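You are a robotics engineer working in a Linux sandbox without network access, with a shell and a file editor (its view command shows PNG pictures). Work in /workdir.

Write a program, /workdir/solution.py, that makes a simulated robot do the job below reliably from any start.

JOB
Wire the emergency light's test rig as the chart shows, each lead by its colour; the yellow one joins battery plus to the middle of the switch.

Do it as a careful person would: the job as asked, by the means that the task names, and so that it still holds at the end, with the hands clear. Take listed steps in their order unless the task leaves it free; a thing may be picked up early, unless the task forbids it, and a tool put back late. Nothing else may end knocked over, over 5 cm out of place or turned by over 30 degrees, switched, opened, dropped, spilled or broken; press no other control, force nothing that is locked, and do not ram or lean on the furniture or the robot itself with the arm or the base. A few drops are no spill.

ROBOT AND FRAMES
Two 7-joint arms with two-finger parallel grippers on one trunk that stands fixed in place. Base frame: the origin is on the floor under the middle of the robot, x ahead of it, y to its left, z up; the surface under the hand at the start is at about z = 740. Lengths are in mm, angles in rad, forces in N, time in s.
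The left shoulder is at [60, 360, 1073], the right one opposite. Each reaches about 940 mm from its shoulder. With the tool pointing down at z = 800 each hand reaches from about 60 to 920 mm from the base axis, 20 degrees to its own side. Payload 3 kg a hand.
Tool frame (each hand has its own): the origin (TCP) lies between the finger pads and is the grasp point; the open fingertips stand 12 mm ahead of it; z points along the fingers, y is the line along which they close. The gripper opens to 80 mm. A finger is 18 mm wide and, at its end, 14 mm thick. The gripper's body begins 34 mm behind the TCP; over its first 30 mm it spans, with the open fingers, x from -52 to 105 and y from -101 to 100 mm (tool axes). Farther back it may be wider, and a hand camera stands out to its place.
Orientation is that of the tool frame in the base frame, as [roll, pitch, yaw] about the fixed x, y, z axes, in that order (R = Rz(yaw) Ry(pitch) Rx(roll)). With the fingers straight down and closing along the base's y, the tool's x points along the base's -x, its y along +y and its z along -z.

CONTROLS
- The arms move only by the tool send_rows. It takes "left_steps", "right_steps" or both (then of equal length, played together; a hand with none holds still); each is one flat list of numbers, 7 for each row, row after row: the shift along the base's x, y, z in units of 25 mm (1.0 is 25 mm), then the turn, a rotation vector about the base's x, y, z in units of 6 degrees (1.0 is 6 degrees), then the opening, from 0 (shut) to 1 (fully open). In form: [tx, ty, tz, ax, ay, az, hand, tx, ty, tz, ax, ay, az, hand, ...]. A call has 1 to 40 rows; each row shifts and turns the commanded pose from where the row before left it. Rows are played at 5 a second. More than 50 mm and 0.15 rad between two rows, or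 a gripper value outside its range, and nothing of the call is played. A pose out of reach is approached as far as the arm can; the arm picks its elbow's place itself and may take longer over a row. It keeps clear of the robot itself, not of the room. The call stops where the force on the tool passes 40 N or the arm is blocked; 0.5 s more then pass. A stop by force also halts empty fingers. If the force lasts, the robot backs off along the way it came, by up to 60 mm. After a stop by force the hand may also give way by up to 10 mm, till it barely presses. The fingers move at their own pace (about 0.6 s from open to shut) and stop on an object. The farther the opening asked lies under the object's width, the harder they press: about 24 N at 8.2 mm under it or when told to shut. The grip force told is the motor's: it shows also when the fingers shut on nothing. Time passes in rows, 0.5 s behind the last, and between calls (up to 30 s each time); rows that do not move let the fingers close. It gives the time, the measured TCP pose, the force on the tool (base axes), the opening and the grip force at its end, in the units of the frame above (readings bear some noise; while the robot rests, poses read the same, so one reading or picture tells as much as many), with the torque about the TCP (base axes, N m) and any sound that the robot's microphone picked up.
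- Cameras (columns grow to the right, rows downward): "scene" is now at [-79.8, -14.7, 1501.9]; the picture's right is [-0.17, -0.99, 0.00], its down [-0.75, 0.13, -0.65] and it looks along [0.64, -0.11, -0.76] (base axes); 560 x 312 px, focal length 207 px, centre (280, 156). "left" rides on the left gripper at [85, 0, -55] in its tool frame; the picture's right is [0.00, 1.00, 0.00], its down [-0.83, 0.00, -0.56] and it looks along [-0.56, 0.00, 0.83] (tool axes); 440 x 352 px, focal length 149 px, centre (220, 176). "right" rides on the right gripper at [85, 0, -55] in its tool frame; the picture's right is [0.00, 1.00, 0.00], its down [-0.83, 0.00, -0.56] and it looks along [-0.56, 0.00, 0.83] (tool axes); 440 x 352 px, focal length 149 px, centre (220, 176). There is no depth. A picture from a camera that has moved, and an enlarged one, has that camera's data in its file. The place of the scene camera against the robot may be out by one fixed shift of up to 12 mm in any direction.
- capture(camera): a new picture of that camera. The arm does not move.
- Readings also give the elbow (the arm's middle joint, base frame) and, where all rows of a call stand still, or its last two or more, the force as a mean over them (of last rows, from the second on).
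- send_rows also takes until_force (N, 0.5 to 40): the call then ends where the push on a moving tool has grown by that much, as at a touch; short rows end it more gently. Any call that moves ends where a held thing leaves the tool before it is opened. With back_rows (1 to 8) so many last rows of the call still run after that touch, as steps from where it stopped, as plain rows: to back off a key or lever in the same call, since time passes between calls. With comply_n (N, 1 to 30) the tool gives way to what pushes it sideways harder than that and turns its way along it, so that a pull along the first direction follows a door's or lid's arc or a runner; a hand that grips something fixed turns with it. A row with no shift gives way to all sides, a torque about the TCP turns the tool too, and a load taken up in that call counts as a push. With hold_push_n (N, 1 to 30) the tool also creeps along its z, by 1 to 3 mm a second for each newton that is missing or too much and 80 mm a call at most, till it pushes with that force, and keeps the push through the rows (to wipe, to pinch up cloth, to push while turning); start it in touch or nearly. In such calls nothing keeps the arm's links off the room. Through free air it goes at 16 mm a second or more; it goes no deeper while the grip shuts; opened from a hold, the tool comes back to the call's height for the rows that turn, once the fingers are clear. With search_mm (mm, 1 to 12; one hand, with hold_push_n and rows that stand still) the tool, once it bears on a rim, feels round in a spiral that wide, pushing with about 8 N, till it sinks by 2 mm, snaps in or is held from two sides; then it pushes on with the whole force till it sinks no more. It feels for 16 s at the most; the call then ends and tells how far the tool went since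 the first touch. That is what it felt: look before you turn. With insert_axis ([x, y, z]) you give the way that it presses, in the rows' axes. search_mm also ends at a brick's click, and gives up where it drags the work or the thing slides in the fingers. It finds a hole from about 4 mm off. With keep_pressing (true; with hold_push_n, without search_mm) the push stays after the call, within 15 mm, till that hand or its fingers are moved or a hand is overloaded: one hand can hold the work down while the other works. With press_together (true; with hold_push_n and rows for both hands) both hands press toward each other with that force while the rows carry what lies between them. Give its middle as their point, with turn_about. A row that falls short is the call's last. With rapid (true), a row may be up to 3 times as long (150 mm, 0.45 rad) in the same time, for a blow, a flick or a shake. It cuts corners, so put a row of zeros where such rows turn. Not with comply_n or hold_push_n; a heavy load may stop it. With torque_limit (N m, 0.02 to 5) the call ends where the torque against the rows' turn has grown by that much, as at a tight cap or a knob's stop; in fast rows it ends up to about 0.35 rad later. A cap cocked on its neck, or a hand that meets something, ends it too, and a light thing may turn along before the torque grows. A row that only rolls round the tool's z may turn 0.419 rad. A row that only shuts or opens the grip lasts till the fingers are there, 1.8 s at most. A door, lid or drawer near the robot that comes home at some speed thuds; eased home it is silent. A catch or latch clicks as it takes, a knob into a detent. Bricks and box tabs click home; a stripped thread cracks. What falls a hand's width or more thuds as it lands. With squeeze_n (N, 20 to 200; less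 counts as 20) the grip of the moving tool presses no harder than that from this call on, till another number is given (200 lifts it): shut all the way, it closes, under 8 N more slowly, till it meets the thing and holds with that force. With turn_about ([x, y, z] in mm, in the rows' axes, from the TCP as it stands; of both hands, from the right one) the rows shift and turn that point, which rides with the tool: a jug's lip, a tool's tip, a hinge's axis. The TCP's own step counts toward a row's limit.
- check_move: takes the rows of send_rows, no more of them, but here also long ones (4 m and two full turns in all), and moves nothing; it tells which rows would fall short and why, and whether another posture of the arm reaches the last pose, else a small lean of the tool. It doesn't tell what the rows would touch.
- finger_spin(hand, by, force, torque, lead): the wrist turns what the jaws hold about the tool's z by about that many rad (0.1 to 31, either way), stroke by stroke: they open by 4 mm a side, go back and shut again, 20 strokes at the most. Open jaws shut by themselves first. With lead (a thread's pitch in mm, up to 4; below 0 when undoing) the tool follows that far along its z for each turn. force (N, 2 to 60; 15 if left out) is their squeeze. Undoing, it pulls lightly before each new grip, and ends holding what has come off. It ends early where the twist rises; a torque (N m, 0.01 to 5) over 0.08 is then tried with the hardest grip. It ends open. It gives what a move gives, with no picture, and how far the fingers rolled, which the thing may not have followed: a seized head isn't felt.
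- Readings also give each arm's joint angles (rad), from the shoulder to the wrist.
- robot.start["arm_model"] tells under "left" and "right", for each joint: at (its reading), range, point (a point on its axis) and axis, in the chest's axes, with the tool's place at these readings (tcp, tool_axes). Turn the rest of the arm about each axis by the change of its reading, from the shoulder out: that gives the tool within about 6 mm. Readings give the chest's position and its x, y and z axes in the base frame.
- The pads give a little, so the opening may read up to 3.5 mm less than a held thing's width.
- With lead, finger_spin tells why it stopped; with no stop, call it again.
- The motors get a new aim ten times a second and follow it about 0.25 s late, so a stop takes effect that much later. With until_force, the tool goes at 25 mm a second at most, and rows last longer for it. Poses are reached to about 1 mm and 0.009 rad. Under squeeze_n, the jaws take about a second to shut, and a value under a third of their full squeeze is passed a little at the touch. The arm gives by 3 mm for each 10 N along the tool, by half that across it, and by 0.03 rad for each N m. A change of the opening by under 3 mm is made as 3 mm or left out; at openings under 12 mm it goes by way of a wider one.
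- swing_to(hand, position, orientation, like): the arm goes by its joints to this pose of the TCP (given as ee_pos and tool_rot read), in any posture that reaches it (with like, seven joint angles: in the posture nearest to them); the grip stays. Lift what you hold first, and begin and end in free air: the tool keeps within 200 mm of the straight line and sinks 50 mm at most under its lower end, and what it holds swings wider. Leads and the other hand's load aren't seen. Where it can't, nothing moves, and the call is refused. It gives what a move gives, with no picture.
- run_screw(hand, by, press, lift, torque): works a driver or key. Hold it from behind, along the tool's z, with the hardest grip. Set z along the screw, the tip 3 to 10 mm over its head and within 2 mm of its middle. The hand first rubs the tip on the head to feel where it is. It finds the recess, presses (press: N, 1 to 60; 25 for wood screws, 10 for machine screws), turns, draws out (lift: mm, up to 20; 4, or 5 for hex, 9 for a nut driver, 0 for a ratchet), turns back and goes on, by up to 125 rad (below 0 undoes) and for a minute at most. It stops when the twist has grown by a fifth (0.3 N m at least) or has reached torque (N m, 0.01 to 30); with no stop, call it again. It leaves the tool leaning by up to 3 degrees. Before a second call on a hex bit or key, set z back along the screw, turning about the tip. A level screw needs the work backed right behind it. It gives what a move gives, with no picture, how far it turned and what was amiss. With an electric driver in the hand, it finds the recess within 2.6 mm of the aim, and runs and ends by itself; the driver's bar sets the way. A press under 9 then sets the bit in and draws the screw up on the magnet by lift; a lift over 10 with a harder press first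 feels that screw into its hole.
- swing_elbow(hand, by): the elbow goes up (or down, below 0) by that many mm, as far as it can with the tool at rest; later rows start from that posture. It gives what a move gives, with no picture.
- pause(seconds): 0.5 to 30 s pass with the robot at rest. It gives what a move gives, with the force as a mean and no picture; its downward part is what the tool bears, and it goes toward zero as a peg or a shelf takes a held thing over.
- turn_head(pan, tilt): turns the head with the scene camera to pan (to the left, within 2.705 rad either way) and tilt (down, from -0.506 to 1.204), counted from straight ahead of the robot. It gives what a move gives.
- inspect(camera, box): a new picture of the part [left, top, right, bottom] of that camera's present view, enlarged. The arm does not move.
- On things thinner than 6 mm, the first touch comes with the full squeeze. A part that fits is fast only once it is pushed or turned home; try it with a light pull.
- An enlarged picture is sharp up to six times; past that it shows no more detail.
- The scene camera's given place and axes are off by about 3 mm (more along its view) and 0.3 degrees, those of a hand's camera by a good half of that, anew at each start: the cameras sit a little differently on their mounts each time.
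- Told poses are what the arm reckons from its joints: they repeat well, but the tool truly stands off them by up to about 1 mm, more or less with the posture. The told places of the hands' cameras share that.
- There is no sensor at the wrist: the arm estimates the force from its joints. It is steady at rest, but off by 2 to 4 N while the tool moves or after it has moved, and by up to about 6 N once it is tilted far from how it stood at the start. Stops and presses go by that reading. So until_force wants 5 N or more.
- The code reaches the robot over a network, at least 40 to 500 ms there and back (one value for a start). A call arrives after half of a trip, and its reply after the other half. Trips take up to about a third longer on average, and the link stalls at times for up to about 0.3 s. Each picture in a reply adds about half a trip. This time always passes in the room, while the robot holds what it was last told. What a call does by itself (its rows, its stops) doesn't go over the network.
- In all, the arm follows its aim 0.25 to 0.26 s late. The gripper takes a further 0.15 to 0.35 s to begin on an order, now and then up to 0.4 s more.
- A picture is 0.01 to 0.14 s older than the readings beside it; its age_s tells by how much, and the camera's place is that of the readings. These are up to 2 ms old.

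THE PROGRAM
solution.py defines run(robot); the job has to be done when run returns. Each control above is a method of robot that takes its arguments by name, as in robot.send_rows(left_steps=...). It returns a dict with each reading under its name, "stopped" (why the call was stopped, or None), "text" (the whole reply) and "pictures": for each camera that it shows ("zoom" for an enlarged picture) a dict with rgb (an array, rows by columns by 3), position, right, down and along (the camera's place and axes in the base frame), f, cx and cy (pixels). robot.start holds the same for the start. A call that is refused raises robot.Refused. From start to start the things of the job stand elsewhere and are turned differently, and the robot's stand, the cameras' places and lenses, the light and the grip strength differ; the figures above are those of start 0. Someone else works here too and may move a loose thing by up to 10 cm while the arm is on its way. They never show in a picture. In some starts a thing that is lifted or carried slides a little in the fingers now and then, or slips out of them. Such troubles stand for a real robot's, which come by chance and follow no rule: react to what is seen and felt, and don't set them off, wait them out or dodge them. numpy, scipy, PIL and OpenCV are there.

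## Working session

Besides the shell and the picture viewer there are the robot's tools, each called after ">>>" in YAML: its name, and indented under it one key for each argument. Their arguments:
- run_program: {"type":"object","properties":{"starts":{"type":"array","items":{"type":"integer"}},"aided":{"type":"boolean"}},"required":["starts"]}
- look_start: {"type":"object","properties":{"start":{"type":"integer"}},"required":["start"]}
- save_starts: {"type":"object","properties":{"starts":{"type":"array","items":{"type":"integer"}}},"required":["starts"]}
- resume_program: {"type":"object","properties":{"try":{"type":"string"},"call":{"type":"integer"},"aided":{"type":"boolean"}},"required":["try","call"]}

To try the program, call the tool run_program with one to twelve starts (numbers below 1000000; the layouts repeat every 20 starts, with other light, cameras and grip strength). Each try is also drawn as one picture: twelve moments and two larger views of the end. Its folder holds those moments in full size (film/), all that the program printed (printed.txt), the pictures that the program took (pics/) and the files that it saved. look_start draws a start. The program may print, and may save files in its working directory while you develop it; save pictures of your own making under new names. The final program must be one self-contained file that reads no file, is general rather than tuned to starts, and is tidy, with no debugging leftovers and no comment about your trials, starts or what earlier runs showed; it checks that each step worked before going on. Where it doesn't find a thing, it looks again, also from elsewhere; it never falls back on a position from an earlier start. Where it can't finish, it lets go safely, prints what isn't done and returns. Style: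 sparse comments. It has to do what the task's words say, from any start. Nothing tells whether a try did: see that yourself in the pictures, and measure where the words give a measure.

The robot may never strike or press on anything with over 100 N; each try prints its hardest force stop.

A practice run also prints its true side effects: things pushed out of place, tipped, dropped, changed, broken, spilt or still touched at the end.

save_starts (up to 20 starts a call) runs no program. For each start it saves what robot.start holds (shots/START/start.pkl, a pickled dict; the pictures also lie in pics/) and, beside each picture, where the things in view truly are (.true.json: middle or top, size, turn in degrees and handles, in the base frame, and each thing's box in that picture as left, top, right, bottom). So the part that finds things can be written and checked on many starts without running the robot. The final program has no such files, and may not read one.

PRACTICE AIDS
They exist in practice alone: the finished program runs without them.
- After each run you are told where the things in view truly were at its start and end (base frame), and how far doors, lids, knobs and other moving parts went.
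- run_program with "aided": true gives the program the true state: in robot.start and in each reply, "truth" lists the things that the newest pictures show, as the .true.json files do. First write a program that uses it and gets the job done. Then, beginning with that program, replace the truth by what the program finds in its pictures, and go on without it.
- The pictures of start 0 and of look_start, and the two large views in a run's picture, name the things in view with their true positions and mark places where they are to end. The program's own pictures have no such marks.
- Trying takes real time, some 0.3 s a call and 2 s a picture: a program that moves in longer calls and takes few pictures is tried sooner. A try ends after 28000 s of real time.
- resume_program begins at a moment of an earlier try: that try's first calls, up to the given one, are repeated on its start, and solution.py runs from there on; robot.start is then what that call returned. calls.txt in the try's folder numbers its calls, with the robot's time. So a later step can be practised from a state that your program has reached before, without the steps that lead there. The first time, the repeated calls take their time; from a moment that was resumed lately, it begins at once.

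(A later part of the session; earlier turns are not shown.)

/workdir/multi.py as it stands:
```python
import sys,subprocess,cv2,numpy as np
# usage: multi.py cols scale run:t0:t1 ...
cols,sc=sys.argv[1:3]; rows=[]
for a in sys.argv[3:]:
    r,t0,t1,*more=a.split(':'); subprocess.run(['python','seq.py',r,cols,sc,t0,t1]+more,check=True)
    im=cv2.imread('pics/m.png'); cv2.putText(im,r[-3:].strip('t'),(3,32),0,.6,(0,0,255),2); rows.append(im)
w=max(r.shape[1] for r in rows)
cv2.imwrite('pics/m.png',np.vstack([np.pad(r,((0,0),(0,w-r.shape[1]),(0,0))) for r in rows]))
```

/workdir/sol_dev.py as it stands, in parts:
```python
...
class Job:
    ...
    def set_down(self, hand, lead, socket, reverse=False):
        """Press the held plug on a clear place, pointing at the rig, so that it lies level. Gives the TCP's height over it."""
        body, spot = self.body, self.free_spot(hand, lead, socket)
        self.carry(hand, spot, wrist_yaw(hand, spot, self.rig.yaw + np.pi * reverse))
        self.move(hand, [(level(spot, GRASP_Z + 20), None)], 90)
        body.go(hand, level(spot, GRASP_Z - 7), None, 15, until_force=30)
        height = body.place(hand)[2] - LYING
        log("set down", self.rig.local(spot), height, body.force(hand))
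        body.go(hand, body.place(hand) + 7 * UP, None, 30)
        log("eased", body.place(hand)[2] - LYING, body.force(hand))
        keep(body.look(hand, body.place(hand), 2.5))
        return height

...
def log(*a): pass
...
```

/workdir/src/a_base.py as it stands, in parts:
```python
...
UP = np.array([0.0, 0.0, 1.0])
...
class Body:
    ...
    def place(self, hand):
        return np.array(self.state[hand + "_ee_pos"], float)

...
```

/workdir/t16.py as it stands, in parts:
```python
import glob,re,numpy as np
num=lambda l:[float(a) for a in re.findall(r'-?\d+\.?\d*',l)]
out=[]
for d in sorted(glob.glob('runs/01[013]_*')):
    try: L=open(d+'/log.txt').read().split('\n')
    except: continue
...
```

>>> run_program:
  starts: [53,54,55,57,58,63,67,68,69,70,71,72]

```text
start 53: the program ran to its end; ended at 403 s after 227 calls; force stops 0; side effects: none; picture: runs/015_start53/film.png
truly, at the start (base frame, mm): white patch lead middle [347.0, 492.0, 742.0]; white plug middle [450.0, 455.0, 746.0], turned -122.0 degrees; white plug middle [425.0, 415.0, 746.0], turned -122.0 degrees; red patch lead middle [350.0, 327.0, 743.0]; red plug middle [421.0, 350.0, 746.0], turned -91.0 degrees; red plug middle [420.0, 302.0, 746.0], turned -91.0 degrees; black patch lead middle [405.0, 220.0, 743.0]; black plug middle [484.0, 233.0, 746.0], turned -98.0 degrees; black plug middle [477.0, 186.0, 746.0], turned -98.0 degrees; blue patch lead middle [314.0, 165.0, 743.0]; blue plug middle [385.0, 142.0, 746.0], turned -127.0 degrees; blue plug middle [356.0, 104.0, 746.0], turned -127.0 degrees; purple patch lead middle [403.0, 85.0, 743.0]; purple plug middle [475.0, 114.0, 746.0], turned -94.0 degrees; purple plug middle [471.0, 66.0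, 746.0], turned -94.0 degrees; black patch lead middle [418.0, -94.0, 743.0]
truly, at the end (base frame, mm): white patch lead middle [429.0, 120.0, 760.0]; white plug middle [523.0, 214.0, 776.0], turned -90.0 degrees; white plug middle [523.0, 26.0, 776.0], turned -90.0 degrees; red patch lead middle [453.0, 300.0, 771.0]; red plug middle [523.0, 324.0, 776.0], turned -90.0 degrees; red plug middle [523.0, 278.0, 776.0], turned -90.0 degrees; black patch lead middle [452.0, 301.0, 766.0]; black plug middle [523.0, 356.0, 776.0], turned -90.0 degrees; black plug middle [523.0, 246.0, 776.0], turned -90.0 degrees; blue patch lead middle [454.0, 161.0, 764.0]; blue plug middle [523.0, 182.0, 776.0], turned -90.0 degrees; blue plug middle [523.0, 136.0, 776.0], turned -90.0 degrees; purple patch lead middle [455.0, 26.0, 767.0]; purple plug middle [523.0, 72.0, 776.0], turned -90.0 degrees; purple plug middle [523.0, -6.0, 776.0], turned -91.0 degrees; black patch lead middle [453.0, -60.0, 771.0]

start 54: the program crashed; ended at 666 s after 336 calls; force stops 0; side effects: wr red b is still touched; wr coil lead is still touched; picture: runs/015_start54/film.png
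truly, at the start (base frame, mm): white patch lead middle [529.0, 286.0, 742.0]; white plug middle [633.0, 315.0, 746.0], turned -77.0 degrees; white plug middle [636.0, 270.0, 746.0], turned -89.0 degrees; red patch lead middle [543.0, 211.0, 743.0]; red plug middle [616.0, 228.0, 746.0], turned -93.0 degrees; red plug middle [610.0, 181.0, 746.0], turned -96.0 degrees; black patch lead middle [557.0, 95.0, 743.0]; black plug middle [624.0, 138.0, 746.0], turned -75.0 degrees; black plug middle [637.0, 92.0, 746.0], turned -75.0 degrees; blue patch lead middle [447.0, -4.0, 743.0]; blue plug middle [520.0, 13.0, 746.0], turned -95.0 degrees; blue plug middle [515.0, -35.0, 746.0], turned -95.0 degrees; purple patch lead middle [549.0, -44.0, 743.0]; purple plug middle [605.0, 10.0, 746.0], turned -82.0 degrees; purple plug middle [611.0, -37.0, 746.0], turned -82.0 degrees; black patch lead middle [456.0, -239.0, 743.0]
truly, at the end (base frame, mm): white patch lead middle [529.0, 287.0, 742.0]; white plug middle [633.0, 315.0, 746.0], turned -79.0 degrees; white plug middle [637.0, 270.0, 746.0], turned -90.0 degrees; red patch lead middle [595.0, 186.0, 753.0]; red plug middle [672.0, 173.0, 776.0], turned -87.0 degrees; red plug middle [581.0, 111.0, 746.0], turned -171.0 degrees; black patch lead middle [591.0, 130.0, 750.0]; black plug middle [641.0, 210.0, 746.0], turned -49.0 degrees; black plug middle [672.0, 96.0, 775.0], turned -89.0 degrees; blue patch lead middle [603.0, 9.0, 769.0]; blue plug middle [673.0, 32.0, 776.0], turned -90.0 degrees; blue plug middle [673.0, -14.0, 776.0], turned -89.0 degrees; purple patch lead middle [623.0, -131.0, 760.0]; purple plug middle [673.0, -78.0, 776.0], turned -90.0 degrees; purple plug middle [673.0, -156.0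, 776.0], turned -90.0 degrees; black patch lead middle [607.0, -229.0, 754.0]
Traceback (most recent call last):
  File "solution.py", line 1186, in run
    job.wire()
    ~~~~~~~~^^
  File "solution.py", line 1175, in wire
    self.connect(move)
    ~~~~~~~~~~~~^^^^^^
  File "solution.py", line 1140, in connect
    below = self.set_down(hand, lead, socket, grasp.reverse)
  File "solution.py", line 1093, in set_down
    body, spot = self.body, self.free_spot(hand, lead, socket)
                            ~~~~~~~~~~~~~~^^^^^^^^^^^^^^^^^^^^
  File "solution.py", line 1082, in free_spot
    cost += 500 * ~reaches(user, spots + margin * unit(level(spots - shoulder(user), 0)))
                                                       ~~~~~^^^^^^^^^^^^^^^^^^^^^^^^^^^
  File "solution.py", line 63, in level
    return np.array([place[0], place[1], z])
           ~~~~~~~~^^^^^^^^^^^^^^^^^^^^^^^^^
ValueError: setting an array element with a sequence. The requested array has an inhomogeneous shape after 1 dimensions. The detected shape was (3,) + inhomogeneous part.

start 55: the program ran to its end; ended at 422 s after 226 calls; force stops 0; side effects: none; picture: runs/015_start55/film.png
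truly, at the start (base frame, mm): white patch lead middle [390.0, 433.0, 742.0]; white plug middle [499.0, 431.0, 746.0], turned -104.0 degrees; white plug middle [488.0, 385.0, 746.0], turned -104.0 degrees; red patch lead middle [264.0, 220.0, 743.0]; red plug middle [318.0, 271.0, 746.0], turned -65.0 degrees; red plug middle [338.0, 228.0, 746.0], turned -65.0 degrees; black patch lead middle [408.0, 90.0, 743.0]; black plug middle [469.0, 142.0, 746.0], turned -67.0 degrees; black plug middle [488.0, 97.0, 746.0], turned -67.0 degrees; blue patch lead middle [348.0, 60.0, 744.0]; blue plug middle [419.0, 85.0, 746.0], turned -89.0 degrees; blue plug middle [419.0, 34.0, 746.0], turned -92.0 degrees; purple patch lead middle [277.0, -28.0, 743.0]; purple plug middle [341.0, 10.0, 746.0], turned -78.0 degrees; purple plug middle [352.0, -37.0, 746.0], turned -78.0 degrees; black patch lead middle [353.0, -145.0, 743.0]
truly, at the end (base frame, mm): white patch lead middle [429.0, 71.0, 759.0]; white plug middle [523.0, 164.0, 776.0], turned -90.0 degrees; white plug middle [523.0, -24.0, 776.0], turned -90.0 degrees; red patch lead middle [453.0, 250.0, 768.0]; red plug middle [523.0, 274.0, 776.0], turned -91.0 degrees; red plug middle [523.0, 228.0, 776.0], turned -90.0 degrees; black patch lead middle [454.0, 251.0, 761.0]; black plug middle [523.0, 306.0, 776.0], turned -90.0 degrees; black plug middle [523.0, 196.0, 776.0], turned -90.0 degrees; blue patch lead middle [453.0, 110.0, 770.0]; blue plug middle [523.0, 132.0, 776.0], turned -90.0 degrees; blue plug middle [523.0, 86.0, 776.0], turned -90.0 degrees; purple patch lead middle [455.0, -17.0, 767.0]; purple plug middle [523.0, 22.0, 776.0], turned -90.0 degrees; purple plug middle [523.0, -56.0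, 776.0], turned -90.0 degrees; black patch lead middle [453.0, -111.0, 770.0]

start 57: the program crashed; ended at 88 s after 49 calls; force stops 0; side effects: wr coil b is still touched; picture: runs/015_start57/film.png
truly, at the start (base frame, mm): white patch lead middle [553.0, 389.0, 742.0]; white plug middle [656.0, 424.0, 746.0], turned -83.0 degrees; white plug middle [661.0, 377.0, 746.0], turned -83.0 degrees; red patch lead middle [520.0, 327.0, 743.0]; red plug middle [595.0, 332.0, 746.0], turned -105.0 degrees; red plug middle [582.0, 286.0, 746.0], turned -105.0 degrees; black patch lead middle [605.0, 175.0, 743.0]; black plug middle [661.0, 232.0, 746.0], turned -62.0 degrees; black plug middle [684.0, 189.0, 746.0], turned -62.0 degrees; blue patch lead middle [602.0, 73.0, 743.0]; blue plug middle [660.0, 119.0, 746.0], turned -71.0 degrees; blue plug middle [676.0, 74.0, 746.0], turned -71.0 degrees; purple patch lead middle [617.0, -31.0, 743.0]; purple plug middle [687.0, -6.0, 746.0], turned -89.0 degrees; purple plug middle [688.0, -54.0, 746.0], turned -89.0 degrees; black patch lead middle [531.0, -111.0, 743.0]
truly, at the end (base frame, mm): white patch lead middle [553.0, 389.0, 742.0]; white plug middle [656.0, 424.0, 746.0], turned -83.0 degrees; white plug middle [661.0, 377.0, 746.0], turned -83.0 degrees; red patch lead middle [622.0, 244.0, 753.0]; red plug middle [723.0, 274.0, 776.0], turned -90.0 degrees; red plug middle [570.0, 147.0, 746.0], turned 162.0 degrees; black patch lead middle [636.0, 274.0, 753.0]; black plug middle [723.0, 306.0, 776.0], turned -90.0 degrees; black plug middle [688.0, 204.0, 746.0], turned -111.0 degrees; blue patch lead middle [602.0, 73.0, 743.0]; blue plug middle [660.0, 119.0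, 746.0], turned -71.0 degrees; blue plug middle [676.0, 74.0, 746.0], turned -71.0 degrees; purple patch lead middle [617.0, -31.0, 743.0]; purple plug middle [687.0, -6.0, 746.0], turned -89.0 degrees; purple plug middle [688.0, -54.0, 746.0], turned -89.0 degrees; black patch lead middle [531.0, -111.0, 743.0]
Traceback (most recent call last):
  File "solution.py", line 1186, in run
    job.wire()
    ~~~~~~~~^^
  File "solution.py", line 1175, in wire
    self.connect(move)
    ~~~~~~~~~~~~^^^^^^
  File "solution.py", line 1140, in connect
    below = self.set_down(hand, lead, socket, grasp.reverse)
  File "solution.py", line 1093, in set_down
    body, spot = self.body, self.free_spot(hand, lead, socket)
                            ~~~~~~~~~~~~~~^^^^^^^^^^^^^^^^^^^^
  File "solution.py", line 1082, in free_spot
    cost += 500 * ~reaches(user, spots + margin * unit(level(spots - shoulder(user), 0)))
                                                       ~~~~~^^^^^^^^^^^^^^^^^^^^^^^^^^^
  File "solution.py", line 63, in level
    return np.array([place[0], place[1], z])
           ~~~~~~~~^^^^^^^^^^^^^^^^^^^^^^^^^
ValueError: setting an array element with a sequence. The requested array has an inhomogeneous shape after 1 dimensions. The detected shape was (3,) + inhomogeneous part.

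start 58: the program ran to its end; ended at 388 s after 225 calls; force stops 0; side effects: none; picture: runs/015_start58/film.png
truly, at the start (base frame, mm): white patch lead middle [376.0, 294.0, 742.0]; white plug middle [469.0, 349.0, 746.0], turned -72.0 degrees; white plug middle [484.0, 304.0, 746.0], turned -72.0 degrees; red patch lead middle [396.0, 265.0, 745.0]; red plug middle [470.0, 258.0, 746.0], turned -113.0 degrees; red plug middle [451.0, 215.0, 746.0], turned -113.0 degrees; black patch lead middle [446.0, 174.0, 743.0]; black plug middle [526.0, 181.0, 746.0], turned -103.0 degrees; black plug middle [515.0, 134.0, 746.0], turned -102.0 degrees; blue patch lead middle [390.0, 64.0, 743.0]; blue plug middle [465.0, 58.0, 746.0], turned -113.0 degrees; blue plug middle [446.0, 14.0, 746.0], turned -113.0 degrees; purple patch lead middle [393.0, -65.0, 743.0]; purple plug middle [465.0, -44.0, 746.0], turned -92.0 degrees; purple plug middle [462.0, -92.0, 746.0], turned -92.0 degrees; black patch lead middle [441.0, -217.0, 743.0]
truly, at the end (base frame, mm): white patch lead middle [479.0, 20.0, 759.0]; white plug middle [573.0, 114.0, 776.0], turned -90.0 degrees; white plug middle [573.0, -74.0, 776.0], turned -90.0 degrees; red patch lead middle [504.0, 205.0, 766.0]; red plug middle [573.0, 224.0, 776.0], turned -90.0 degrees; red plug middle [573.0, 178.0, 776.0], turned -90.0 degrees; black patch lead middle [503.0, 201.0, 765.0]; black plug middle [573.0, 256.0, 776.0], turned -90.0 degrees; black plug middle [573.0, 146.0, 776.0], turned -90.0 degrees; blue patch lead middle [503.0, 60.0, 769.0]; blue plug middle [573.0, 82.0, 776.0], turned -90.0 degrees; blue plug middle [573.0, 36.0, 776.0], turned -90.0 degrees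; purple patch lead middle [505.0, -65.0, 765.0]; purple plug middle [573.0, -28.0, 776.0], turned -90.0 degrees; purple plug middle [573.0, -106.0, 776.0], turned -90.0 degrees; black patch lead middle [503.0, -160.0, 771.0]

start 63: the program ran to its end; ended at 421 s after 230 calls; force stops 0; side effects: none; picture: runs/015_start63/film.png
truly, at the start (base frame, mm): white patch lead middle [398.0, 453.0, 742.0]; white plug middle [501.0, 416.0, 746.0], turned -123.0 degrees; white plug middle [475.0, 376.0, 746.0], turned -123.0 degrees; red patch lead middle [302.0, 357.0, 743.0]; red plug middle [376.0, 370.0, 746.0], turned -99.0 degrees; red plug middle [369.0, 323.0, 746.0], turned -99.0 degrees; black patch lead middle [360.0, 295.0, 743.0]; black plug middle [441.0, 288.0, 746.0], turned -119.0 degrees; black plug middle [418.0, 246.0, 746.0], turned -119.0 degrees; blue patch lead middle [385.0, 130.0, 743.0]; blue plug middle [446.0, 172.0, 746.0], turned -74.0 degrees; blue plug middle [460.0, 126.0, 746.0], turned -75.0 degrees; purple patch lead middle [400.0, 71.0, 743.0]; purple plug middle [475.0, 66.0, 746.0], turned -113.0 degrees; purple plug middle [456.0, 22.0, 746.0], turned -113.0 degrees; black patch lead middle [342.0, -101.0, 743.0]
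truly, at the end (base frame, mm): white patch lead middle [446.0, 120.0, 770.0]; white plug middle [523.0, 26.0, 776.0], turned -90.0 degrees; white plug middle [523.0, 214.0, 776.0], turned 90.0 degrees; red patch lead middle [454.0, 300.0, 766.0]; red plug middle [523.0, 324.0, 776.0], turned -90.0 degrees; red plug middle [523.0, 278.0, 776.0], turned -90.0 degrees; black patch lead middle [454.0, 297.0, 762.0]; black plug middle [523.0, 356.0, 776.0], turned -90.0 degrees; black plug middle [523.0, 246.0, 776.0], turned -90.0 degrees; blue patch lead middle [453.0, 160.0, 768.0]; blue plug middle [523.0, 182.0, 776.0], turned -90.0 degrees; blue plug middle [523.0, 136.0, 776.0], turned -90.0 degrees; purple patch lead middle [454.0, 33.0, 770.0]; purple plug middle [523.0, 72.0, 776.0], turned -90.0 degrees; purple plug middle [523.0, -6.0, 776.0], turned -90.0 degrees; black patch lead middle [453.0, -60.0, 770.0]

start 67: the program ran to its end; ended at 412 s after 225 calls; force stops 0; side effects: none; picture: runs/015_start67/film.png
truly, at the start (base frame, mm): white patch lead middle [514.0, 438.0, 742.0]; white plug middle [620.0, 465.0, 746.0], turned -89.0 degrees; white plug middle [621.0, 417.0, 746.0], turned -89.0 degrees; red patch lead middle [566.0, 379.0, 743.0]; red plug middle [639.0, 360.0, 746.0], turned -124.0 degrees; red plug middle [612.0, 320.0, 746.0], turned -124.0 degrees; black patch lead middle [515.0, 231.0, 743.0]; black plug middle [584.0, 271.0, 746.0], turned -77.0 degrees; black plug middle [595.0, 224.0, 746.0], turned -77.0 degrees; blue patch lead middle [555.0, 80.0, 743.0]; blue plug middle [612.0, 129.0, 746.0], turned -68.0 degrees; blue plug middle [630.0, 84.0, 746.0], turned -68.0 degrees; purple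 patch lead middle [604.0, 35.0, 743.0]; purple plug middle [675.0, 32.0, 746.0], turned -109.0 degrees; purple plug middle [659.0, -13.0, 746.0], turned -109.0 degrees; black patch lead middle [489.0, 17.0, 743.0]
truly, at the end (base frame, mm): white patch lead middle [629.0, 120.0, 758.0]; white plug middle [723.0, 214.0, 776.0], turned -90.0 degrees; white plug middle [723.0, 26.0, 775.0], turned -90.0 degrees; red patch lead middle [653.0, 300.0, 769.0]; red plug middle [723.0, 324.0, 776.0], turned -90.0 degrees; red plug middle [723.0, 278.0, 776.0], turned -90.0 degrees; black patch lead middle [653.0, 300.0, 763.0]; black plug middle [723.0, 356.0, 776.0], turned -90.0 degrees; black plug middle [723.0, 246.0, 776.0], turned -90.0 degrees; blue patch lead middle [654.0, 159.0, 764.0]; blue plug middle [723.0, 182.0, 776.0], turned -90.0 degrees; blue plug middle [723.0, 136.0, 776.0], turned -90.0 degrees; purple patch lead middle [658.0, 37.0, 765.0]; purple plug middle [723.0, 72.0, 776.0], turned -90.0 degrees; purple plug middle [723.0, -6.0, 776.0], turned -90.0 degrees; black patch lead middle [655.0, -61.0, 764.0]

start 68: the program ran to its end; ended at 375 s after 227 calls; force stops 0; side effects: none; picture: runs/015_start68/film.png
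truly, at the start (base frame, mm): white patch lead middle [434.0, 354.0, 742.0]; white plug middle [521.0, 410.0, 746.0], turned -60.0 degrees; white plug middle [545.0, 369.0, 746.0], turned -60.0 degrees; red patch lead middle [295.0, 282.0, 743.0]; red plug middle [362.0, 315.0, 746.0], turned -83.0 degrees; red plug middle [368.0, 267.0, 746.0], turned -83.0 degrees; black patch lead middle [367.0, 224.0, 743.0]; black plug middle [441.0, 255.0, 746.0], turned -85.0 degrees; black plug middle [445.0, 207.0, 746.0], turned -85.0 degrees; blue patch lead middle [346.0, 86.0, 743.0]; blue plug middle [415.0, 115.0, 746.0], turned -86.0 degrees; blue plug middle [418.0, 67.0, 746.0], turned -86.0 degrees; purple patch lead middle [402.0, 22.0, 743.0]; purple plug middle [477.0, 19.0, 746.0], turned -111.0 degrees; purple plug middle [459.0, -26.0, 746.0], turned -111.0 degrees; black patch lead middle [395.0, -95.0, 743.0]
truly, at the end (base frame, mm): white patch lead middle [472.0, 84.0, 758.0]; white plug middle [523.0, -24.0, 775.0], turned -90.0 degrees; white plug middle [523.0, 164.0, 776.0], turned -90.0 degrees; red patch lead middle [453.0, 252.0, 767.0]; red plug middle [523.0, 274.0, 776.0], turned -90.0 degrees; red plug middle [523.0, 228.0, 776.0], turned -90.0 degrees; black patch lead middle [452.0, 252.0, 765.0]; black plug middle [523.0, 306.0, 776.0], turned -90.0 degrees; black plug middle [523.0, 196.0, 776.0], turned -90.0 degrees; blue patch lead middle [453.0, 110.0, 771.0]; blue plug middle [523.0, 132.0, 776.0], turned -90.0 degrees; blue plug middle [523.0, 86.0, 776.0], turned -90.0 degrees; purple patch lead middle [456.0, -19.0, 763.0]; purple plug middle [523.0, 22.0, 776.0], turned -89.0 degrees; purple plug middle [523.0, -56.0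, 776.0], turned -90.0 degrees; black patch lead middle [453.0, -110.0, 770.0]

start 69: the program crashed; ended at 127 s after 59 calls; force stops 0; side effects: wr red b is still touched; picture: runs/015_start69/film.png
truly, at the start (base frame, mm): white patch lead middle [569.0, 308.0, 743.0]; white plug middle [655.0, 375.0, 746.0], turned -65.0 degrees; white plug middle [676.0, 332.0, 746.0], turned -65.0 degrees; red patch lead middle [565.0, 265.0, 743.0]; red plug middle [637.0, 283.0, 746.0], turned -94.0 degrees; red plug middle [633.0, 235.0, 746.0], turned -94.0 degrees; black patch lead middle [537.0, 123.0, 743.0]; black plug middle [613.0, 148.0, 746.0], turned -90.0 degrees; black plug middle [613.0, 100.0, 746.0], turned -89.0 degrees; blue patch lead middle [517.0, 50.0, 743.0]; blue plug middle [592.0, 42.0, 746.0], turned -115.0 degrees; blue plug middle [571.0, -2.0, 746.0], turned -115.0 degrees; purple patch lead middle [551.0, -62.0, 743.0]; purple plug middle [625.0, -53.0, 746.0], turned -102.0 degrees; purple plug middle [615.0, -100.0, 746.0], turned -102.0 degrees; black patch lead middle [425.0, -130.0, 743.0]
truly, at the end (base frame, mm): white patch lead middle [559.0, 314.0, 742.0]; white plug middle [656.0, 374.0, 746.0], turned -60.0 degrees; white plug middle [661.0, 326.0, 746.0], turned -71.0 degrees; red patch lead middle [588.0, 210.0, 762.0]; red plug middle [673.0, 224.0, 776.0], turned -90.0 degrees; red plug middle [561.0, 270.0, 746.0], turned 8.0 degrees; black patch lead middle [537.0, 122.0, 743.0]; black plug middle [613.0, 148.0, 746.0], turned -88.0 degrees; black plug middle [613.0, 100.0, 746.0], turned -89.0 degrees; blue patch lead middle [581.0, 81.0, 756.0]; blue plug middle [673.0, 82.0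, 776.0], turned -90.0 degrees; blue plug middle [580.0, -2.0, 746.0], turned -157.0 degrees; purple patch lead middle [551.0, -62.0, 743.0]; purple plug middle [625.0, -53.0, 746.0], turned -102.0 degrees; purple plug middle [615.0, -100.0, 746.0], turned -102.0 degrees; black patch lead middle [425.0, -130.0, 743.0]
Traceback (most recent call last):
  File "solution.py", line 1186, in run
    job.wire()
    ~~~~~~~~^^
  File "solution.py", line 1175, in wire
    self.connect(move)
    ~~~~~~~~~~~~^^^^^^
  File "solution.py", line 1140, in connect
    below = self.set_down(hand, lead, socket, grasp.reverse)
  File "solution.py", line 1093, in set_down
    body, spot = self.body, self.free_spot(hand, lead, socket)
                            ~~~~~~~~~~~~~~^^^^^^^^^^^^^^^^^^^^
  File "solution.py", line 1082, in free_spot
    cost += 500 * ~reaches(user, spots + margin * unit(level(spots - shoulder(user), 0)))
                                                       ~~~~~^^^^^^^^^^^^^^^^^^^^^^^^^^^
  File "solution.py", line 63, in level
    return np.array([place[0], place[1], z])
           ~~~~~~~~^^^^^^^^^^^^^^^^^^^^^^^^^
ValueError: setting an array element with a sequence. The requested array has an inhomogeneous shape after 1 dimensions. The detected shape was (3,) + inhomogeneous part.

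start 70: the program crashed; ended at 248 s after 129 calls; force stops 0; side effects: wr blue a is still touched; picture: runs/015_start70/film.png
truly, at the start (base frame, mm): white patch lead middle [367.0, 382.0, 742.0]; white plug middle [452.0, 451.0, 746.0], turned -64.0 degrees; white plug middle [473.0, 408.0, 746.0], turned -64.0 degrees; red patch lead middle [460.0, 320.0, 743.0]; red plug middle [532.0, 339.0, 746.0], turned -94.0 degrees; red plug middle [529.0, 291.0, 746.0], turned -94.0 degrees; black patch lead middle [460.0, 215.0, 743.0]; black plug middle [537.0, 235.0, 746.0], turned -93.0 degrees; black plug middle [534.0, 187.0, 746.0], turned -93.0 degrees; blue patch lead middle [468.0, 51.0, 743.0]; blue plug middle [524.0, 46.0, 746.0], turned -91.0 degrees; blue plug middle [523.0, -3.0, 746.0], turned -91.0 degrees; purple patch lead middle [372.0, 35.0, 743.0]; purple plug middle [446.0, 42.0, 746.0], turned -103.0 degrees; purple plug middle [435.0, -4.0, 746.0], turned -103.0 degrees; black patch lead middle [466.0, -96.0, 743.0]
truly, at the end (base frame, mm): white patch lead middle [367.0, 382.0, 742.0]; white plug middle [452.0, 451.0, 746.0], turned -64.0 degrees; white plug middle [473.0, 408.0, 746.0], turned -64.0 degrees; red patch lead middle [503.0, 295.0, 769.0]; red plug middle [573.0, 324.0, 776.0], turned -90.0 degrees; red plug middle [573.0, 278.0, 776.0], turned -90.0 degrees; black patch lead middle [503.0, 297.0, 764.0]; black plug middle [573.0, 356.0, 776.0], turned -90.0 degrees; black plug middle [573.0, 246.0, 776.0], turned -90.0 degrees; blue patch lead middle [496.0, 213.0, 760.0]; blue plug middle [455.0, 326.0, 750.0], turned 15.0 degrees; blue plug middle [573.0, 136.0, 776.0], turned -90.0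 degrees; purple patch lead middle [371.0, 34.0, 743.0]; purple plug middle [445.0, 39.0, 746.0], turned -105.0 degrees; purple plug middle [435.0, -4.0, 746.0], turned -103.0 degrees; black patch lead middle [503.0, -61.0, 769.0]
Traceback (most recent call last):
  File "solution.py", line 1186, in run
    job.wire()
    ~~~~~~~~^^
  File "solution.py", line 1175, in wire
    self.connect(move)
    ~~~~~~~~~~~~^^^^^^
  File "solution.py", line 1140, in connect
    below = self.set_down(hand, lead, socket, grasp.reverse)
  File "solution.py", line 1093, in set_down
    body, spot = self.body, self.free_spot(hand, lead, socket)
                            ~~~~~~~~~~~~~~^^^^^^^^^^^^^^^^^^^^
  File "solution.py", line 1082, in free_spot
    cost += 500 * ~reaches(user, spots + margin * unit(level(spots - shoulder(user), 0)))
                                                       ~~~~~^^^^^^^^^^^^^^^^^^^^^^^^^^^
  File "solution.py", line 63, in level
    return np.array([place[0], place[1], z])
           ~~~~~~~~^^^^^^^^^^^^^^^^^^^^^^^^^
ValueError: setting an array element with a sequence. The requested array has an inhomogeneous shape after 1 dimensions. The detected shape was (3,) + inhomogeneous part.

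start 71: the program crashed; ended at 177 s after 97 calls; force stops 0; side effects: wr blue b is still touched; picture: runs/015_start71/film.png
truly, at the start (base frame, mm): white patch lead middle [391.0, 299.0, 742.0]; white plug middle [497.0, 321.0, 746.0], turned -87.0 degrees; white plug middle [496.0, 273.0, 746.0], turned -94.0 degrees; red patch lead middle [406.0, 239.0, 743.0]; red plug middle [480.0, 233.0, 746.0], turned -111.0 degrees; red plug middle [462.0, 190.0, 746.0], turned -114.0 degrees; black patch lead middle [426.0, 142.0, 743.0]; black plug middle [505.0, 141.0, 746.0], turned -109.0 degrees; black plug middle [490.0, 95.0, 746.0], turned -109.0 degrees; blue patch lead middle [437.0, 39.0, 743.0]; blue plug middle [511.0, 47.0, 746.0], turned -102.0 degrees; blue plug middle [501.0, 0.0, 746.0], turned -102.0 degrees; purple patch lead middle [472.0, -134.0, 743.0]; purple plug middle [528.0, -139.0, 746.0], turned -92.0 degrees; purple plug middle [527.0, -187.0, 746.0], turned -92.0 degrees; black patch lead middle [359.0, -134.0, 743.0]
truly, at the end (base frame, mm): white patch lead middle [391.0, 299.0, 742.0]; white plug middle [497.0, 321.0, 746.0], turned -87.0 degrees; white plug middle [497.0, 274.0, 746.0], turned -93.0 degrees; red patch lead middle [503.0, 200.0, 769.0]; red plug middle [573.0, 224.0, 776.0], turned -90.0 degrees; red plug middle [573.0, 178.0, 776.0], turned -90.0 degrees; black patch lead middle [502.0, 202.0, 767.0]; black plug middle [573.0, 256.0, 776.0], turned -90.0 degrees; black plug middle [573.0, 146.0, 776.0], turned -90.0 degrees; blue patch lead middle [485.0, 78.0, 757.0]; blue plug middle [573.0, 82.0, 776.0], turned -90.0 degrees; blue plug middle [508.0, 3.0, 747.0], turned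 -138.0 degrees; purple patch lead middle [472.0, -134.0, 743.0]; purple plug middle [528.0, -139.0, 746.0], turned -92.0 degrees; purple plug middle [527.0, -187.0, 746.0], turned -92.0 degrees; black patch lead middle [359.0, -134.0, 743.0]
Traceback (most recent call last):
  File "solution.py", line 1186, in run
    job.wire()
    ~~~~~~~~^^
  File "solution.py", line 1175, in wire
    self.connect(move)
    ~~~~~~~~~~~~^^^^^^
  File "solution.py", line 1140, in connect
    below = self.set_down(hand, lead, socket, grasp.reverse)
  File "solution.py", line 1093, in set_down
    body, spot = self.body, self.free_spot(hand, lead, socket)
                            ~~~~~~~~~~~~~~^^^^^^^^^^^^^^^^^^^^
  File "solution.py", line 1082, in free_spot
    cost += 500 * ~reaches(user, spots + margin * unit(level(spots - shoulder(user), 0)))
                                                       ~~~~~^^^^^^^^^^^^^^^^^^^^^^^^^^^
  File "solution.py", line 63, in level
    return np.array([place[0], place[1], z])
           ~~~~~~~~^^^^^^^^^^^^^^^^^^^^^^^^^
ValueError: setting an array element with a sequence. The requested array has an inhomogeneous shape after 1 dimensions. The detected shape was (3,) + inhomogeneous part.

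start 72: the program ran to its end; ended at 419 s after 230 calls; force stops 0; side effects: none; picture: runs/015_start72/film.png
truly, at the start (base frame, mm): white patch lead middle [390.0, 233.0, 742.0]; white plug middle [473.0, 304.0, 746.0], turned -63.0 degrees; white plug middle [495.0, 261.0, 746.0], turned -63.0 degrees; red patch lead middle [515.0, 122.0, 743.0]; red plug middle [574.0, 166.0, 746.0], turned -70.0 degrees; red plug middle [590.0, 121.0, 746.0], turned -70.0 degrees; black patch lead middle [457.0, 21.0, 745.0]; black plug middle [507.0, 83.0, 746.0], turned -55.0 degrees; black plug middle [534.0, 43.0, 746.0], turned -55.0 degrees; blue patch lead middle [455.0, -33.0, 744.0]; blue plug middle [524.0, -8.0, 747.0], turned -90.0 degrees; blue plug middle [527.0, -55.0, 746.0], turned -88.0 degrees; purple patch lead middle [393.0, -110.0, 743.0]; purple plug middle [465.0, -87.0, 746.0], turned -91.0 degrees; purple plug middle [464.0, -135.0, 746.0], turned -91.0 degrees; black patch lead middle [508.0, -213.0, 743.0]
truly, at the end (base frame, mm): white patch lead middle [529.0, -30.0, 759.0]; white plug middle [623.0, 64.0, 776.0], turned -90.0 degrees; white plug middle [623.0, -124.0, 776.0], turned -90.0 degrees; red patch lead middle [554.0, 155.0, 765.0]; red plug middle [623.0, 174.0, 776.0], turned -90.0 degrees; red plug middle [623.0, 128.0, 776.0], turned -90.0 degrees; black patch lead middle [553.0, 151.0, 763.0]; black plug middle [623.0, 206.0, 776.0], turned -90.0 degrees; black plug middle [623.0, 96.0, 776.0], turned -90.0 degrees; blue patch lead middle [553.0, 10.0, 770.0]; blue plug middle [623.0, 32.0, 776.0], turned -90.0 degrees; blue plug middle [623.0, -14.0, 776.0], turned -90.0 degrees; purple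 patch lead middle [555.0, -117.0, 767.0]; purple plug middle [623.0, -78.0, 776.0], turned -90.0 degrees; purple plug middle [623.0, -156.0, 776.0], turned -90.0 degrees; black patch lead middle [553.0, -212.0, 771.0]
```

```bash
cd /workdir; python - <<'EOF'
p='src/a_base.py'; s=open(p).read()
s=s.replace("    return np.array([place[0], place[1], z])\n","    return place * np.array([1.0, 1.0, 0.0]) + z * UP\n")
open(p,'w').write(s)
EOF
cat > rep.py <<'EOF'
import sys,glob,re
# usage: rep.py runprefix [max steps] -> short report of each try
for d in sorted(glob.glob(f'runs/{sys.argv[1]}*')):
    try: L=open(d+'/log.txt').read().split('\n')
    except Exception: print(d,'no log'); continue
    end=[l for l in L if l.startswith('END')]
    order=' '.join(l.split()[2][:2]+l.split()[3]+'^'*('LIFT' in l) for l in L if l.startswith('=='))
    print(d[5:],end[0] if end else 'NO END', order)
    cur=''; n=0; lim=int(sys.argv[2]) if len(sys.argv)>2 else 99
    for k,l in enumerate(L):
        if l.startswith('=='): cur=' '.join(l.split()[1:4]); n+=1
        if n>lim: break
        if l.startswith(('TROUBLE','NOT','set down','tug','felt','sweep','haul','held')) or (l.startswith('   *') and 'it sank' not in l and 'snap' not in l and 'changed by' not in l) or 'pop' in l or 'thud' in l: print('    ',cur,'|',l.strip()[:90])
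        if l.startswith('push') and 'snap' not in L[k-1]: print('    ',cur,'|',l)
        if l.startswith('plug'):
            x=re.findall(r'-?\d+\.?\d*',l); z,p,m=float(x[2]),float(x[4]),float(x[5])
            if abs(z-746)>3 or abs(p)>0.1 or m>0.1: print('    ',cur,'|',l)
        if l.startswith('grasp') and (abs(int(l.split()[-1]))>24 or float(l.split('cost')[1].split()[0])%500>90): print('    ',cur,'|',re.sub(r'rev \w+ |direct True ','',l))
        if l.startswith('ring 0'): print('    ',cur,'|',l)
EOF
python rep.py 015
```

```text
015_start53 END 14 [0, 0, 0, 0, 0, 0, 0] re2 re1 bl0 bl3 bl5^ bl6 pu10 pu8 bl11 bl12 wh9 wh4 ye7 ye13
015_start54 NO END bl11 bl12 pu8^ pu10 re2 re1 bl3^ bl0 re2 bl0 bl12 re2 bl0 re2 bl12 bl5 bl6 re2 bl0 bl12 bl12 re2
     36.6 black 12 | TROUBLE the black plug is out of reach
     211.1 black 0 | plug [-214.57   24.54] 741.59 yaw 0.13 pitch -0.01 misfit 0.05
     211.1 black 0 | grasp left [658.03 182.9  754.2 ] -0.12 cost 87.97 op 23.0 entry -80
     211.1 black 0 | * 232.7 pop None
     211.1 black 0 | TROUBLE the fingers did not get hold of a plug alone
     241.9 red 2 | tug [-104.89   35.61] 9.16
     272.0 black 0 | TROUBLE the black plug is out of reach
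     281.6 black 12 | TROUBLE the fingers did not get hold of a plug alone
     301.7 red 2 | grasp left [607.85  88.64 756.2 ] -0.51 cost 97.36 op 32.0 entry -65
     301.7 red 2 | TROUBLE the fingers did not get hold of a plug alone
     327.9 black 0 | TROUBLE the black plug is out of reach
     327.9 black 0 | sweep
     350.3 red 2 | grasp left [645.03  95.46 754.2 ] -0.12 cost 96.59 op 32.0 entry -65
     350.3 red 2 | TROUBLE the fingers did not get hold of a plug alone
     350.3 red 2 | sweep
     392.7 black 12 | TROUBLE the black plug is out of reach
     392.7 black 12 | sweep
     419.1 blue 5 | sweep
     463.4 blue 6 | sweep
     512.4 red 2 | tug [-183.47   66.95] 26.81
     512.4 red 2 | sweep
     554.8 black 0 | plug [-229.11   70.97] 742.11 yaw 0.81 pitch 0.02 misfit 0.04
     554.8 black 0 | grasp left [616.49 196.18 754.2 ] 0.56 cost 82.55 op 23.0 entry -50
     554.8 black 0 | TROUBLE the fingers did not get hold of a plug alone
     554.8 black 0 | sweep
     598.0 black 12 | TROUBLE the black plug is out of reach
     598.0 black 12 | sweep
     621.5 black 12 | TROUBLE the black plug is out of reach
     621.5 black 12 | sweep
015_start55 END 14 [0, 0, 0, 0, 0, 0, 0] re2 re1 bl0^ bl3 bl5 bl6 bl12 bl11 pu10 pu8 wh9 wh4 ye7 ye13
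     42.4 red 1 | grasp left [346.94 282.74 754.2 ] 1.66 cost 101.34 op 32.0 entry 0
     279.7 purple 8 | plug [ 47.94 170.33] 742.77 yaw 1.85 pitch 0.02 misfit 0.02
015_start57 NO END bl0 re1^ bl3
015_start58 END 14 [0, 0, 0, 0, 0, 0, 0] bl11 bl12 pu8 pu10 bl5 bl6 re1^ bl0 bl3 re2 wh9 wh4 ye7 ye13
     230.9 black 3 | plug [-117.12   66.69] 741.66 yaw -0.86 pitch 0.04 misfit 0.05
015_start63 END 14 [0, 0, 0, 0, 0, 0, 0] bl5 bl6 bl0 re1^ bl3 re2 pu10 pu8 bl11 bl12 wh9 wh4 ye7 ye13
015_start67 END 14 [0, 0, 0, 0, 0, 0, 0] bl5^ bl6 bl12^ pu8 pu10 bl11 re2 bl3^ re1 bl0 wh9 wh4 ye7 ye13
015_start68 END 14 [0, 0, 0, 0, 0, 0, 0] bl0 bl3 re1^ re2 pu10 pu8 bl5 bl6 bl11 bl12 wh9 wh4 ye7 ye13
015_start69 NO END re1^ re2 bl5 re2
     48.3 red 2 | tug [-239.68   35.96] 7.41
015_start70 NO END re2 re1 bl11 bl12 bl0 bl3 bl6^ bl5
     227.5 blue 5 | grasp left [464.18 288.16 756.2 ] 1.82 cost 99.59 op 23.0 entry 50
015_start71 NO END re2 re1 bl0 bl3 bl5 bl6
015_start72 END 14 [0, 0, 0, 0, 0, 0, 0] re1^ re2 bl0^ bl3 bl5 bl6 bl12 bl11 pu10 pu8 wh9 wh4 ye7 ye13
     42.7 red 2 | grasp left [449.42  73.35 754.2 ] -2.03 cost 52.75 op 19.0 entry -36
```

```bash
cd /workdir; python multi.py 4 0.95 015_start54:0:275 015_start69:0:200 015_start70:190:300; for s in 54 69 57 71 70; do echo "## $s"; grep -v -E "pic s|^socket|^ring|^posture" runs/015_start$s/log.txt | cut -c1-130 | ( [ $s = 54 ] && sed -n '8,10p;42,58p' || tail -6); done
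```

```text
## 54
push [157.89  17.18] -0.4 28.24 8.4 10.8 [-17.3  -0.1   5.1]
== 36.6 black 12 [267.62  19.71] yaw -0.56 
plug [267.98  18.44] 743.72 yaw -0.61 pitch 0.06 misfit 0.06
plug [-121.62   50.82] 743.77 yaw 0.26 pitch -0.02 misfit 0.04
grasp left [635.71  90.08 754.2 ] 0.26 rev False direct True cost 34.14 op 24.0 entry 0
down [635.4  89.6 755.4] [-1.1  1.4  2.8] 23.8
shut [635.6  89.4 755.3] [-2.3  2.1  4. ] 10.8
   * 206.3 snap None 
push [-126.21   17.83] -0.5 28.28 9.3 10.8 [-15.2   5.5   2.3]
== 211.1 black 0 [-215.77   25.6 ] yaw 0.19 
plug [-214.57   24.54] 741.59 yaw 0.13 pitch -0.01 misfit 0.05
grasp left [658.03 182.9  754.2 ] -0.12 rev False direct True cost 87.97 op 23.0 entry -80
landed [579.4 192.3 757.3] [-0.3  1.3  0.2] 22.8
down [658.1 183.1 756. ] [-6.3  2.7  3.6] 22.8
shut [659.1 181.1 756. ] [-4.  -1.6  3.6] 0.0
   * 232.7 pop None 
TROUBLE the fingers did not get hold of a plug alone
== 241.9 red 2 [-111.83   60.5 ] yaw -1.45 
plug [-111.81   65.35] 746.0 yaw -1.05 pitch 0.0 misfit 0.03
tug [-104.89   35.61] 9.16
## 69
push [-62.3   18.99] -0.7 27.88 7.5 10.7 [-20.7   2.3   3.9]
== 107.2 red 2 [-248.14  129.62] yaw 2.22 
plug [-249.55  129.79] 747.47 yaw 2.22 pitch -0.07 misfit 0.02
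grasp left [561.46 266.99 756.2 ] 1.72 rev False direct True cost 66.48 op 32.0 entry 0
down [561.6 267.1 755.8] [-0.5 -0.6 -0.3] 31.4
shut [561.6 267.  755.6] [-1.  -0.8 -0.4] 10.4
## 57
push [-203.81   18.82] -0.4 28.63 8.4 10.6 [-21.3   4.9   6.6]
== 71.8 black 3 [-132.55   52.83] yaw -0.62 
plug [-131.83   51.39] 746.45 yaw -0.62 pitch -0.07 misfit 0.05
grasp left [680.58 205.02 756.2 ] -0.37 rev False direct True cost 47.81 op 28.0 entry 0
down [680.6 205.5 756.6] [0.  0.1 0. ] 27.5
shut [680.7 205.5 756.7] [-0.2  0.4  0. ] 10.6
## 71
push [-62.56  18.8 ] -0.7 29.01 8.6 10.8 [-15.5   2.8   3. ]
== 160.1 blue 6 [17.35 82.26] yaw -0.84 
plug [16.24 82.46] 747.6 yaw -0.84 pitch -0.03 misfit 0.02
grasp left [500.51  11.25 756.2 ] -0.84 rev False direct True cost 38.29 op 24.0 entry 0
down [500.6  11.7 756.5] [0.1 0.4 0. ] 23.8
shut [500.6  11.7 756.5] [ 0.1  0.4 -0.1] 10.6
## 70
== 227.5 blue 5 [-173.14  124.82] yaw 2.03 
plug [-174.42  130.5 ] 747.09 yaw 2.07 pitch -0.02 misfit 0.02
grasp left [464.18 288.16 756.2 ] 1.82 rev False direct True cost 99.59 op 23.0 entry 50
landed [451.9 336.7 756.7] [-0.1  0.2  1.3] 23.6
down [464.6 287.6 756.8] [ 0.8  2.4 -0.3] 23.6
shut [464.6 287.7 756.8] [ 1.   2.5 -0.2] 10.8
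```

View /workdir/pics/m.png

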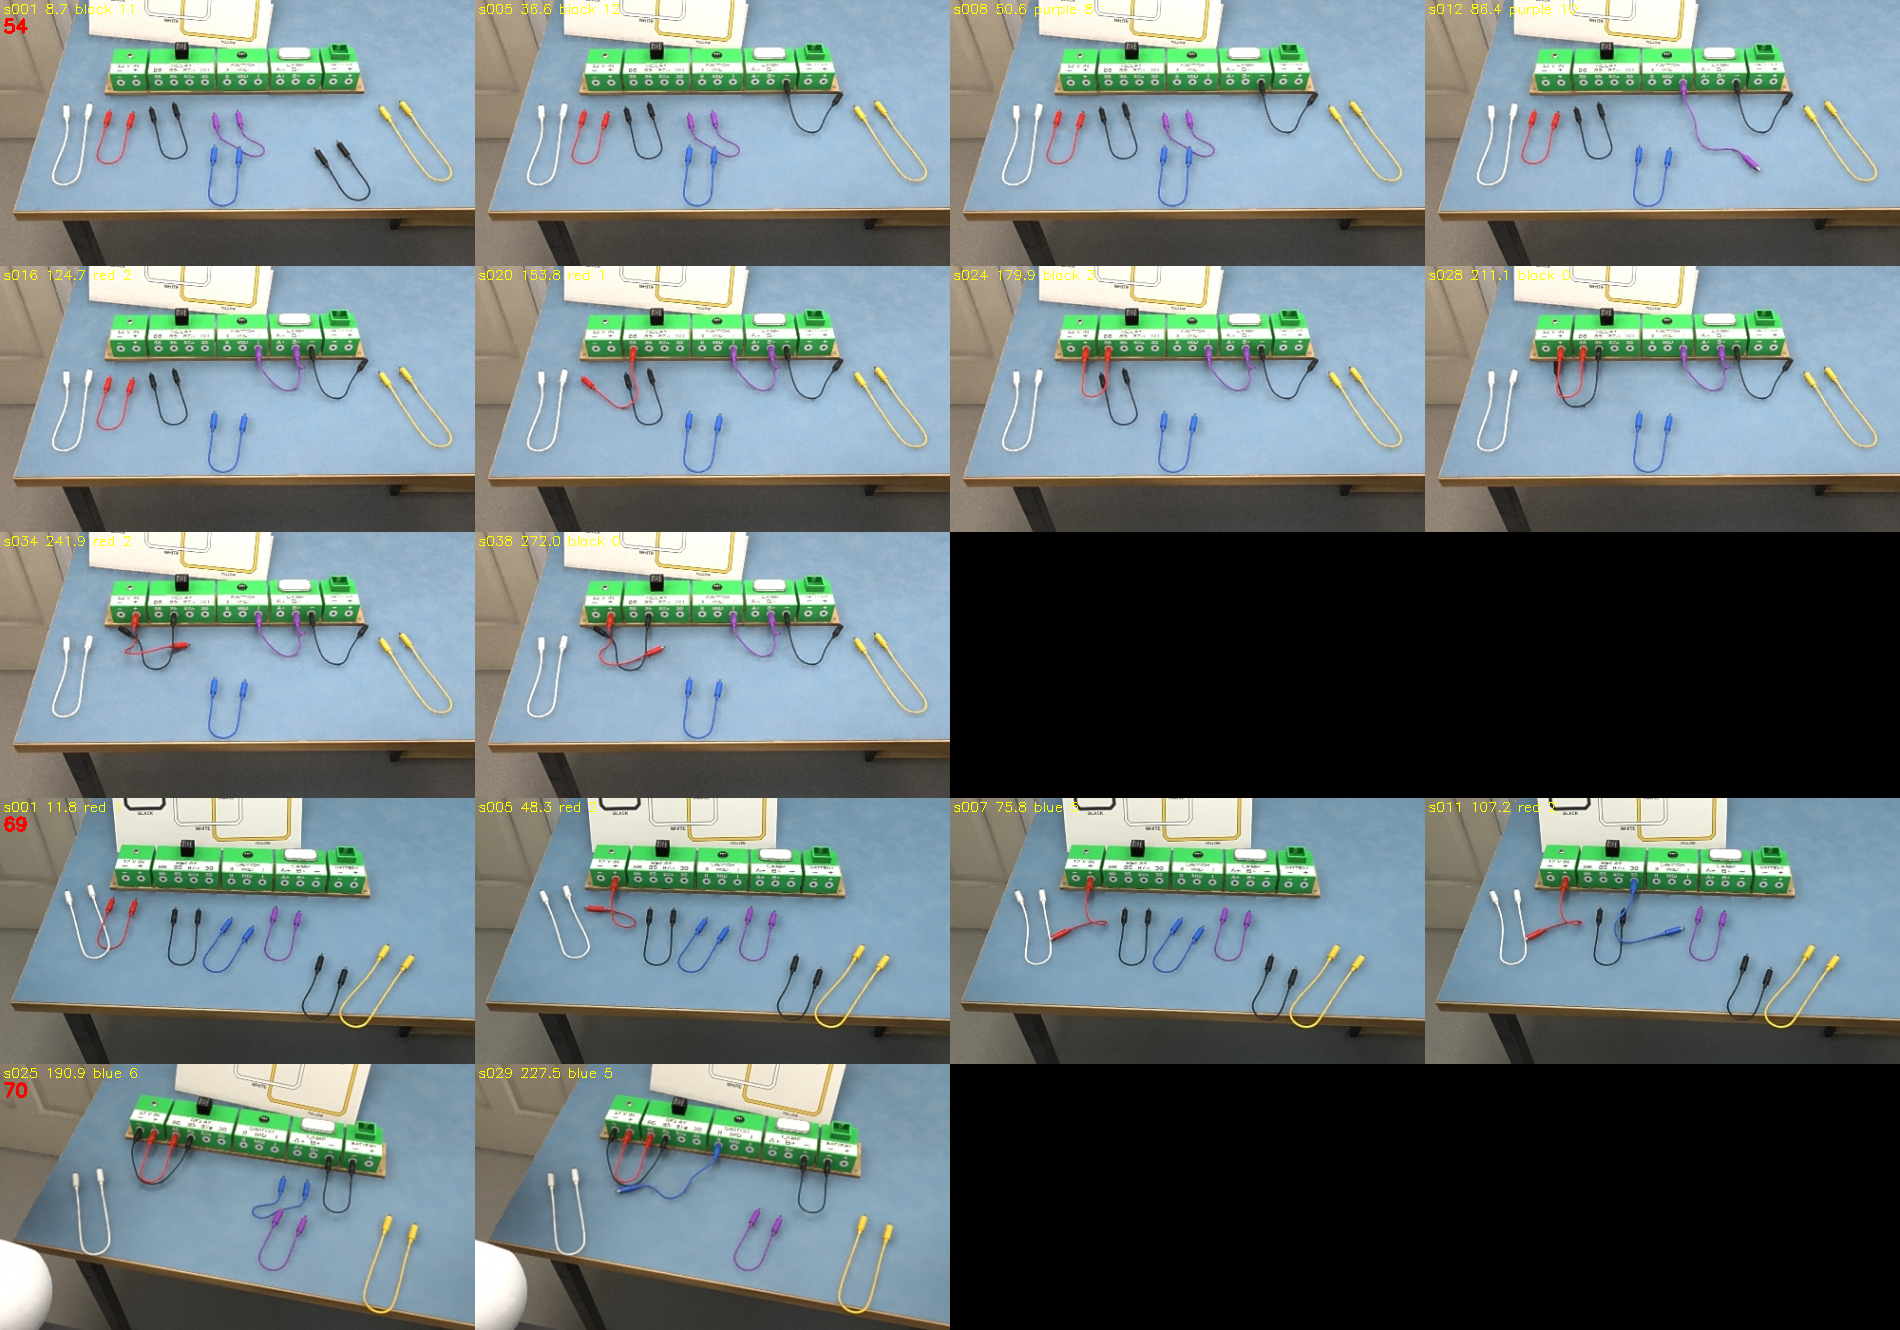

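```bash
cd /workdir; head -12 runs/015_start54/log.txt | cut -c1-140; python seq.py 015_start54 4 0.9 0 37 all; ls runs/015_start54/film; sed -n 14,32p runs/015_start54/calls.txt | cut -c1-100
```

```text
fits [689.32 -30.82 776.  ] {'scene': array([0., 0., 0.]), 'right': array([-1.88, -0.94,  2.58]), 'left': array([ 1.88, -1.85, -1.19])}
  pic s001
== 8.7 black 11 [160.05 177.68] yaw 0.37 
  pic s002
  pic s003
plug [159.53 175.43] 745.17 yaw 0.38 pitch -0.03 misfit 0.03
grasp right [ 510.96 -191.31  754.2 ] 0.38 rev False direct True cost 32.6 op 24.0 entry 0
down [ 510.5 -190.9  754.5] [-0.4  2.   0.4] 24.1
shut [ 510.5 -190.8  754.4] [-0.3  2.   0.4] 10.8
  pic s004
ring [157.98  -1.27] 158.0
   * 31.3 snap None 
00_0s.png
01_23s.png
02_60s.png
03_98s.png
04_125s.png
05_161s.png
06_217s.png
07_272s.png
08_347s.png
09_431s.png
10_566s.png
11_666s.png
14 17.1 s inspect
15 19.1 s send_rows
16 19.2 s inspect
17 21.3 s send_rows
18 22.9 s send_rows
19 24.1 s send_rows
20 26.1 s send_rows
21 27.0 s send_rows
22 27.1 s inspect
23 28.1 s send_rows
24 31.3 s send_rows
25 33.4 s send_rows
26 36.6 s send_rows
27 36.7 s inspect
28 45.3 s send_rows
29 45.4 s inspect
30 47.4 s send_rows
31 47.5 s inspect
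32 50.6 s send_rows
```

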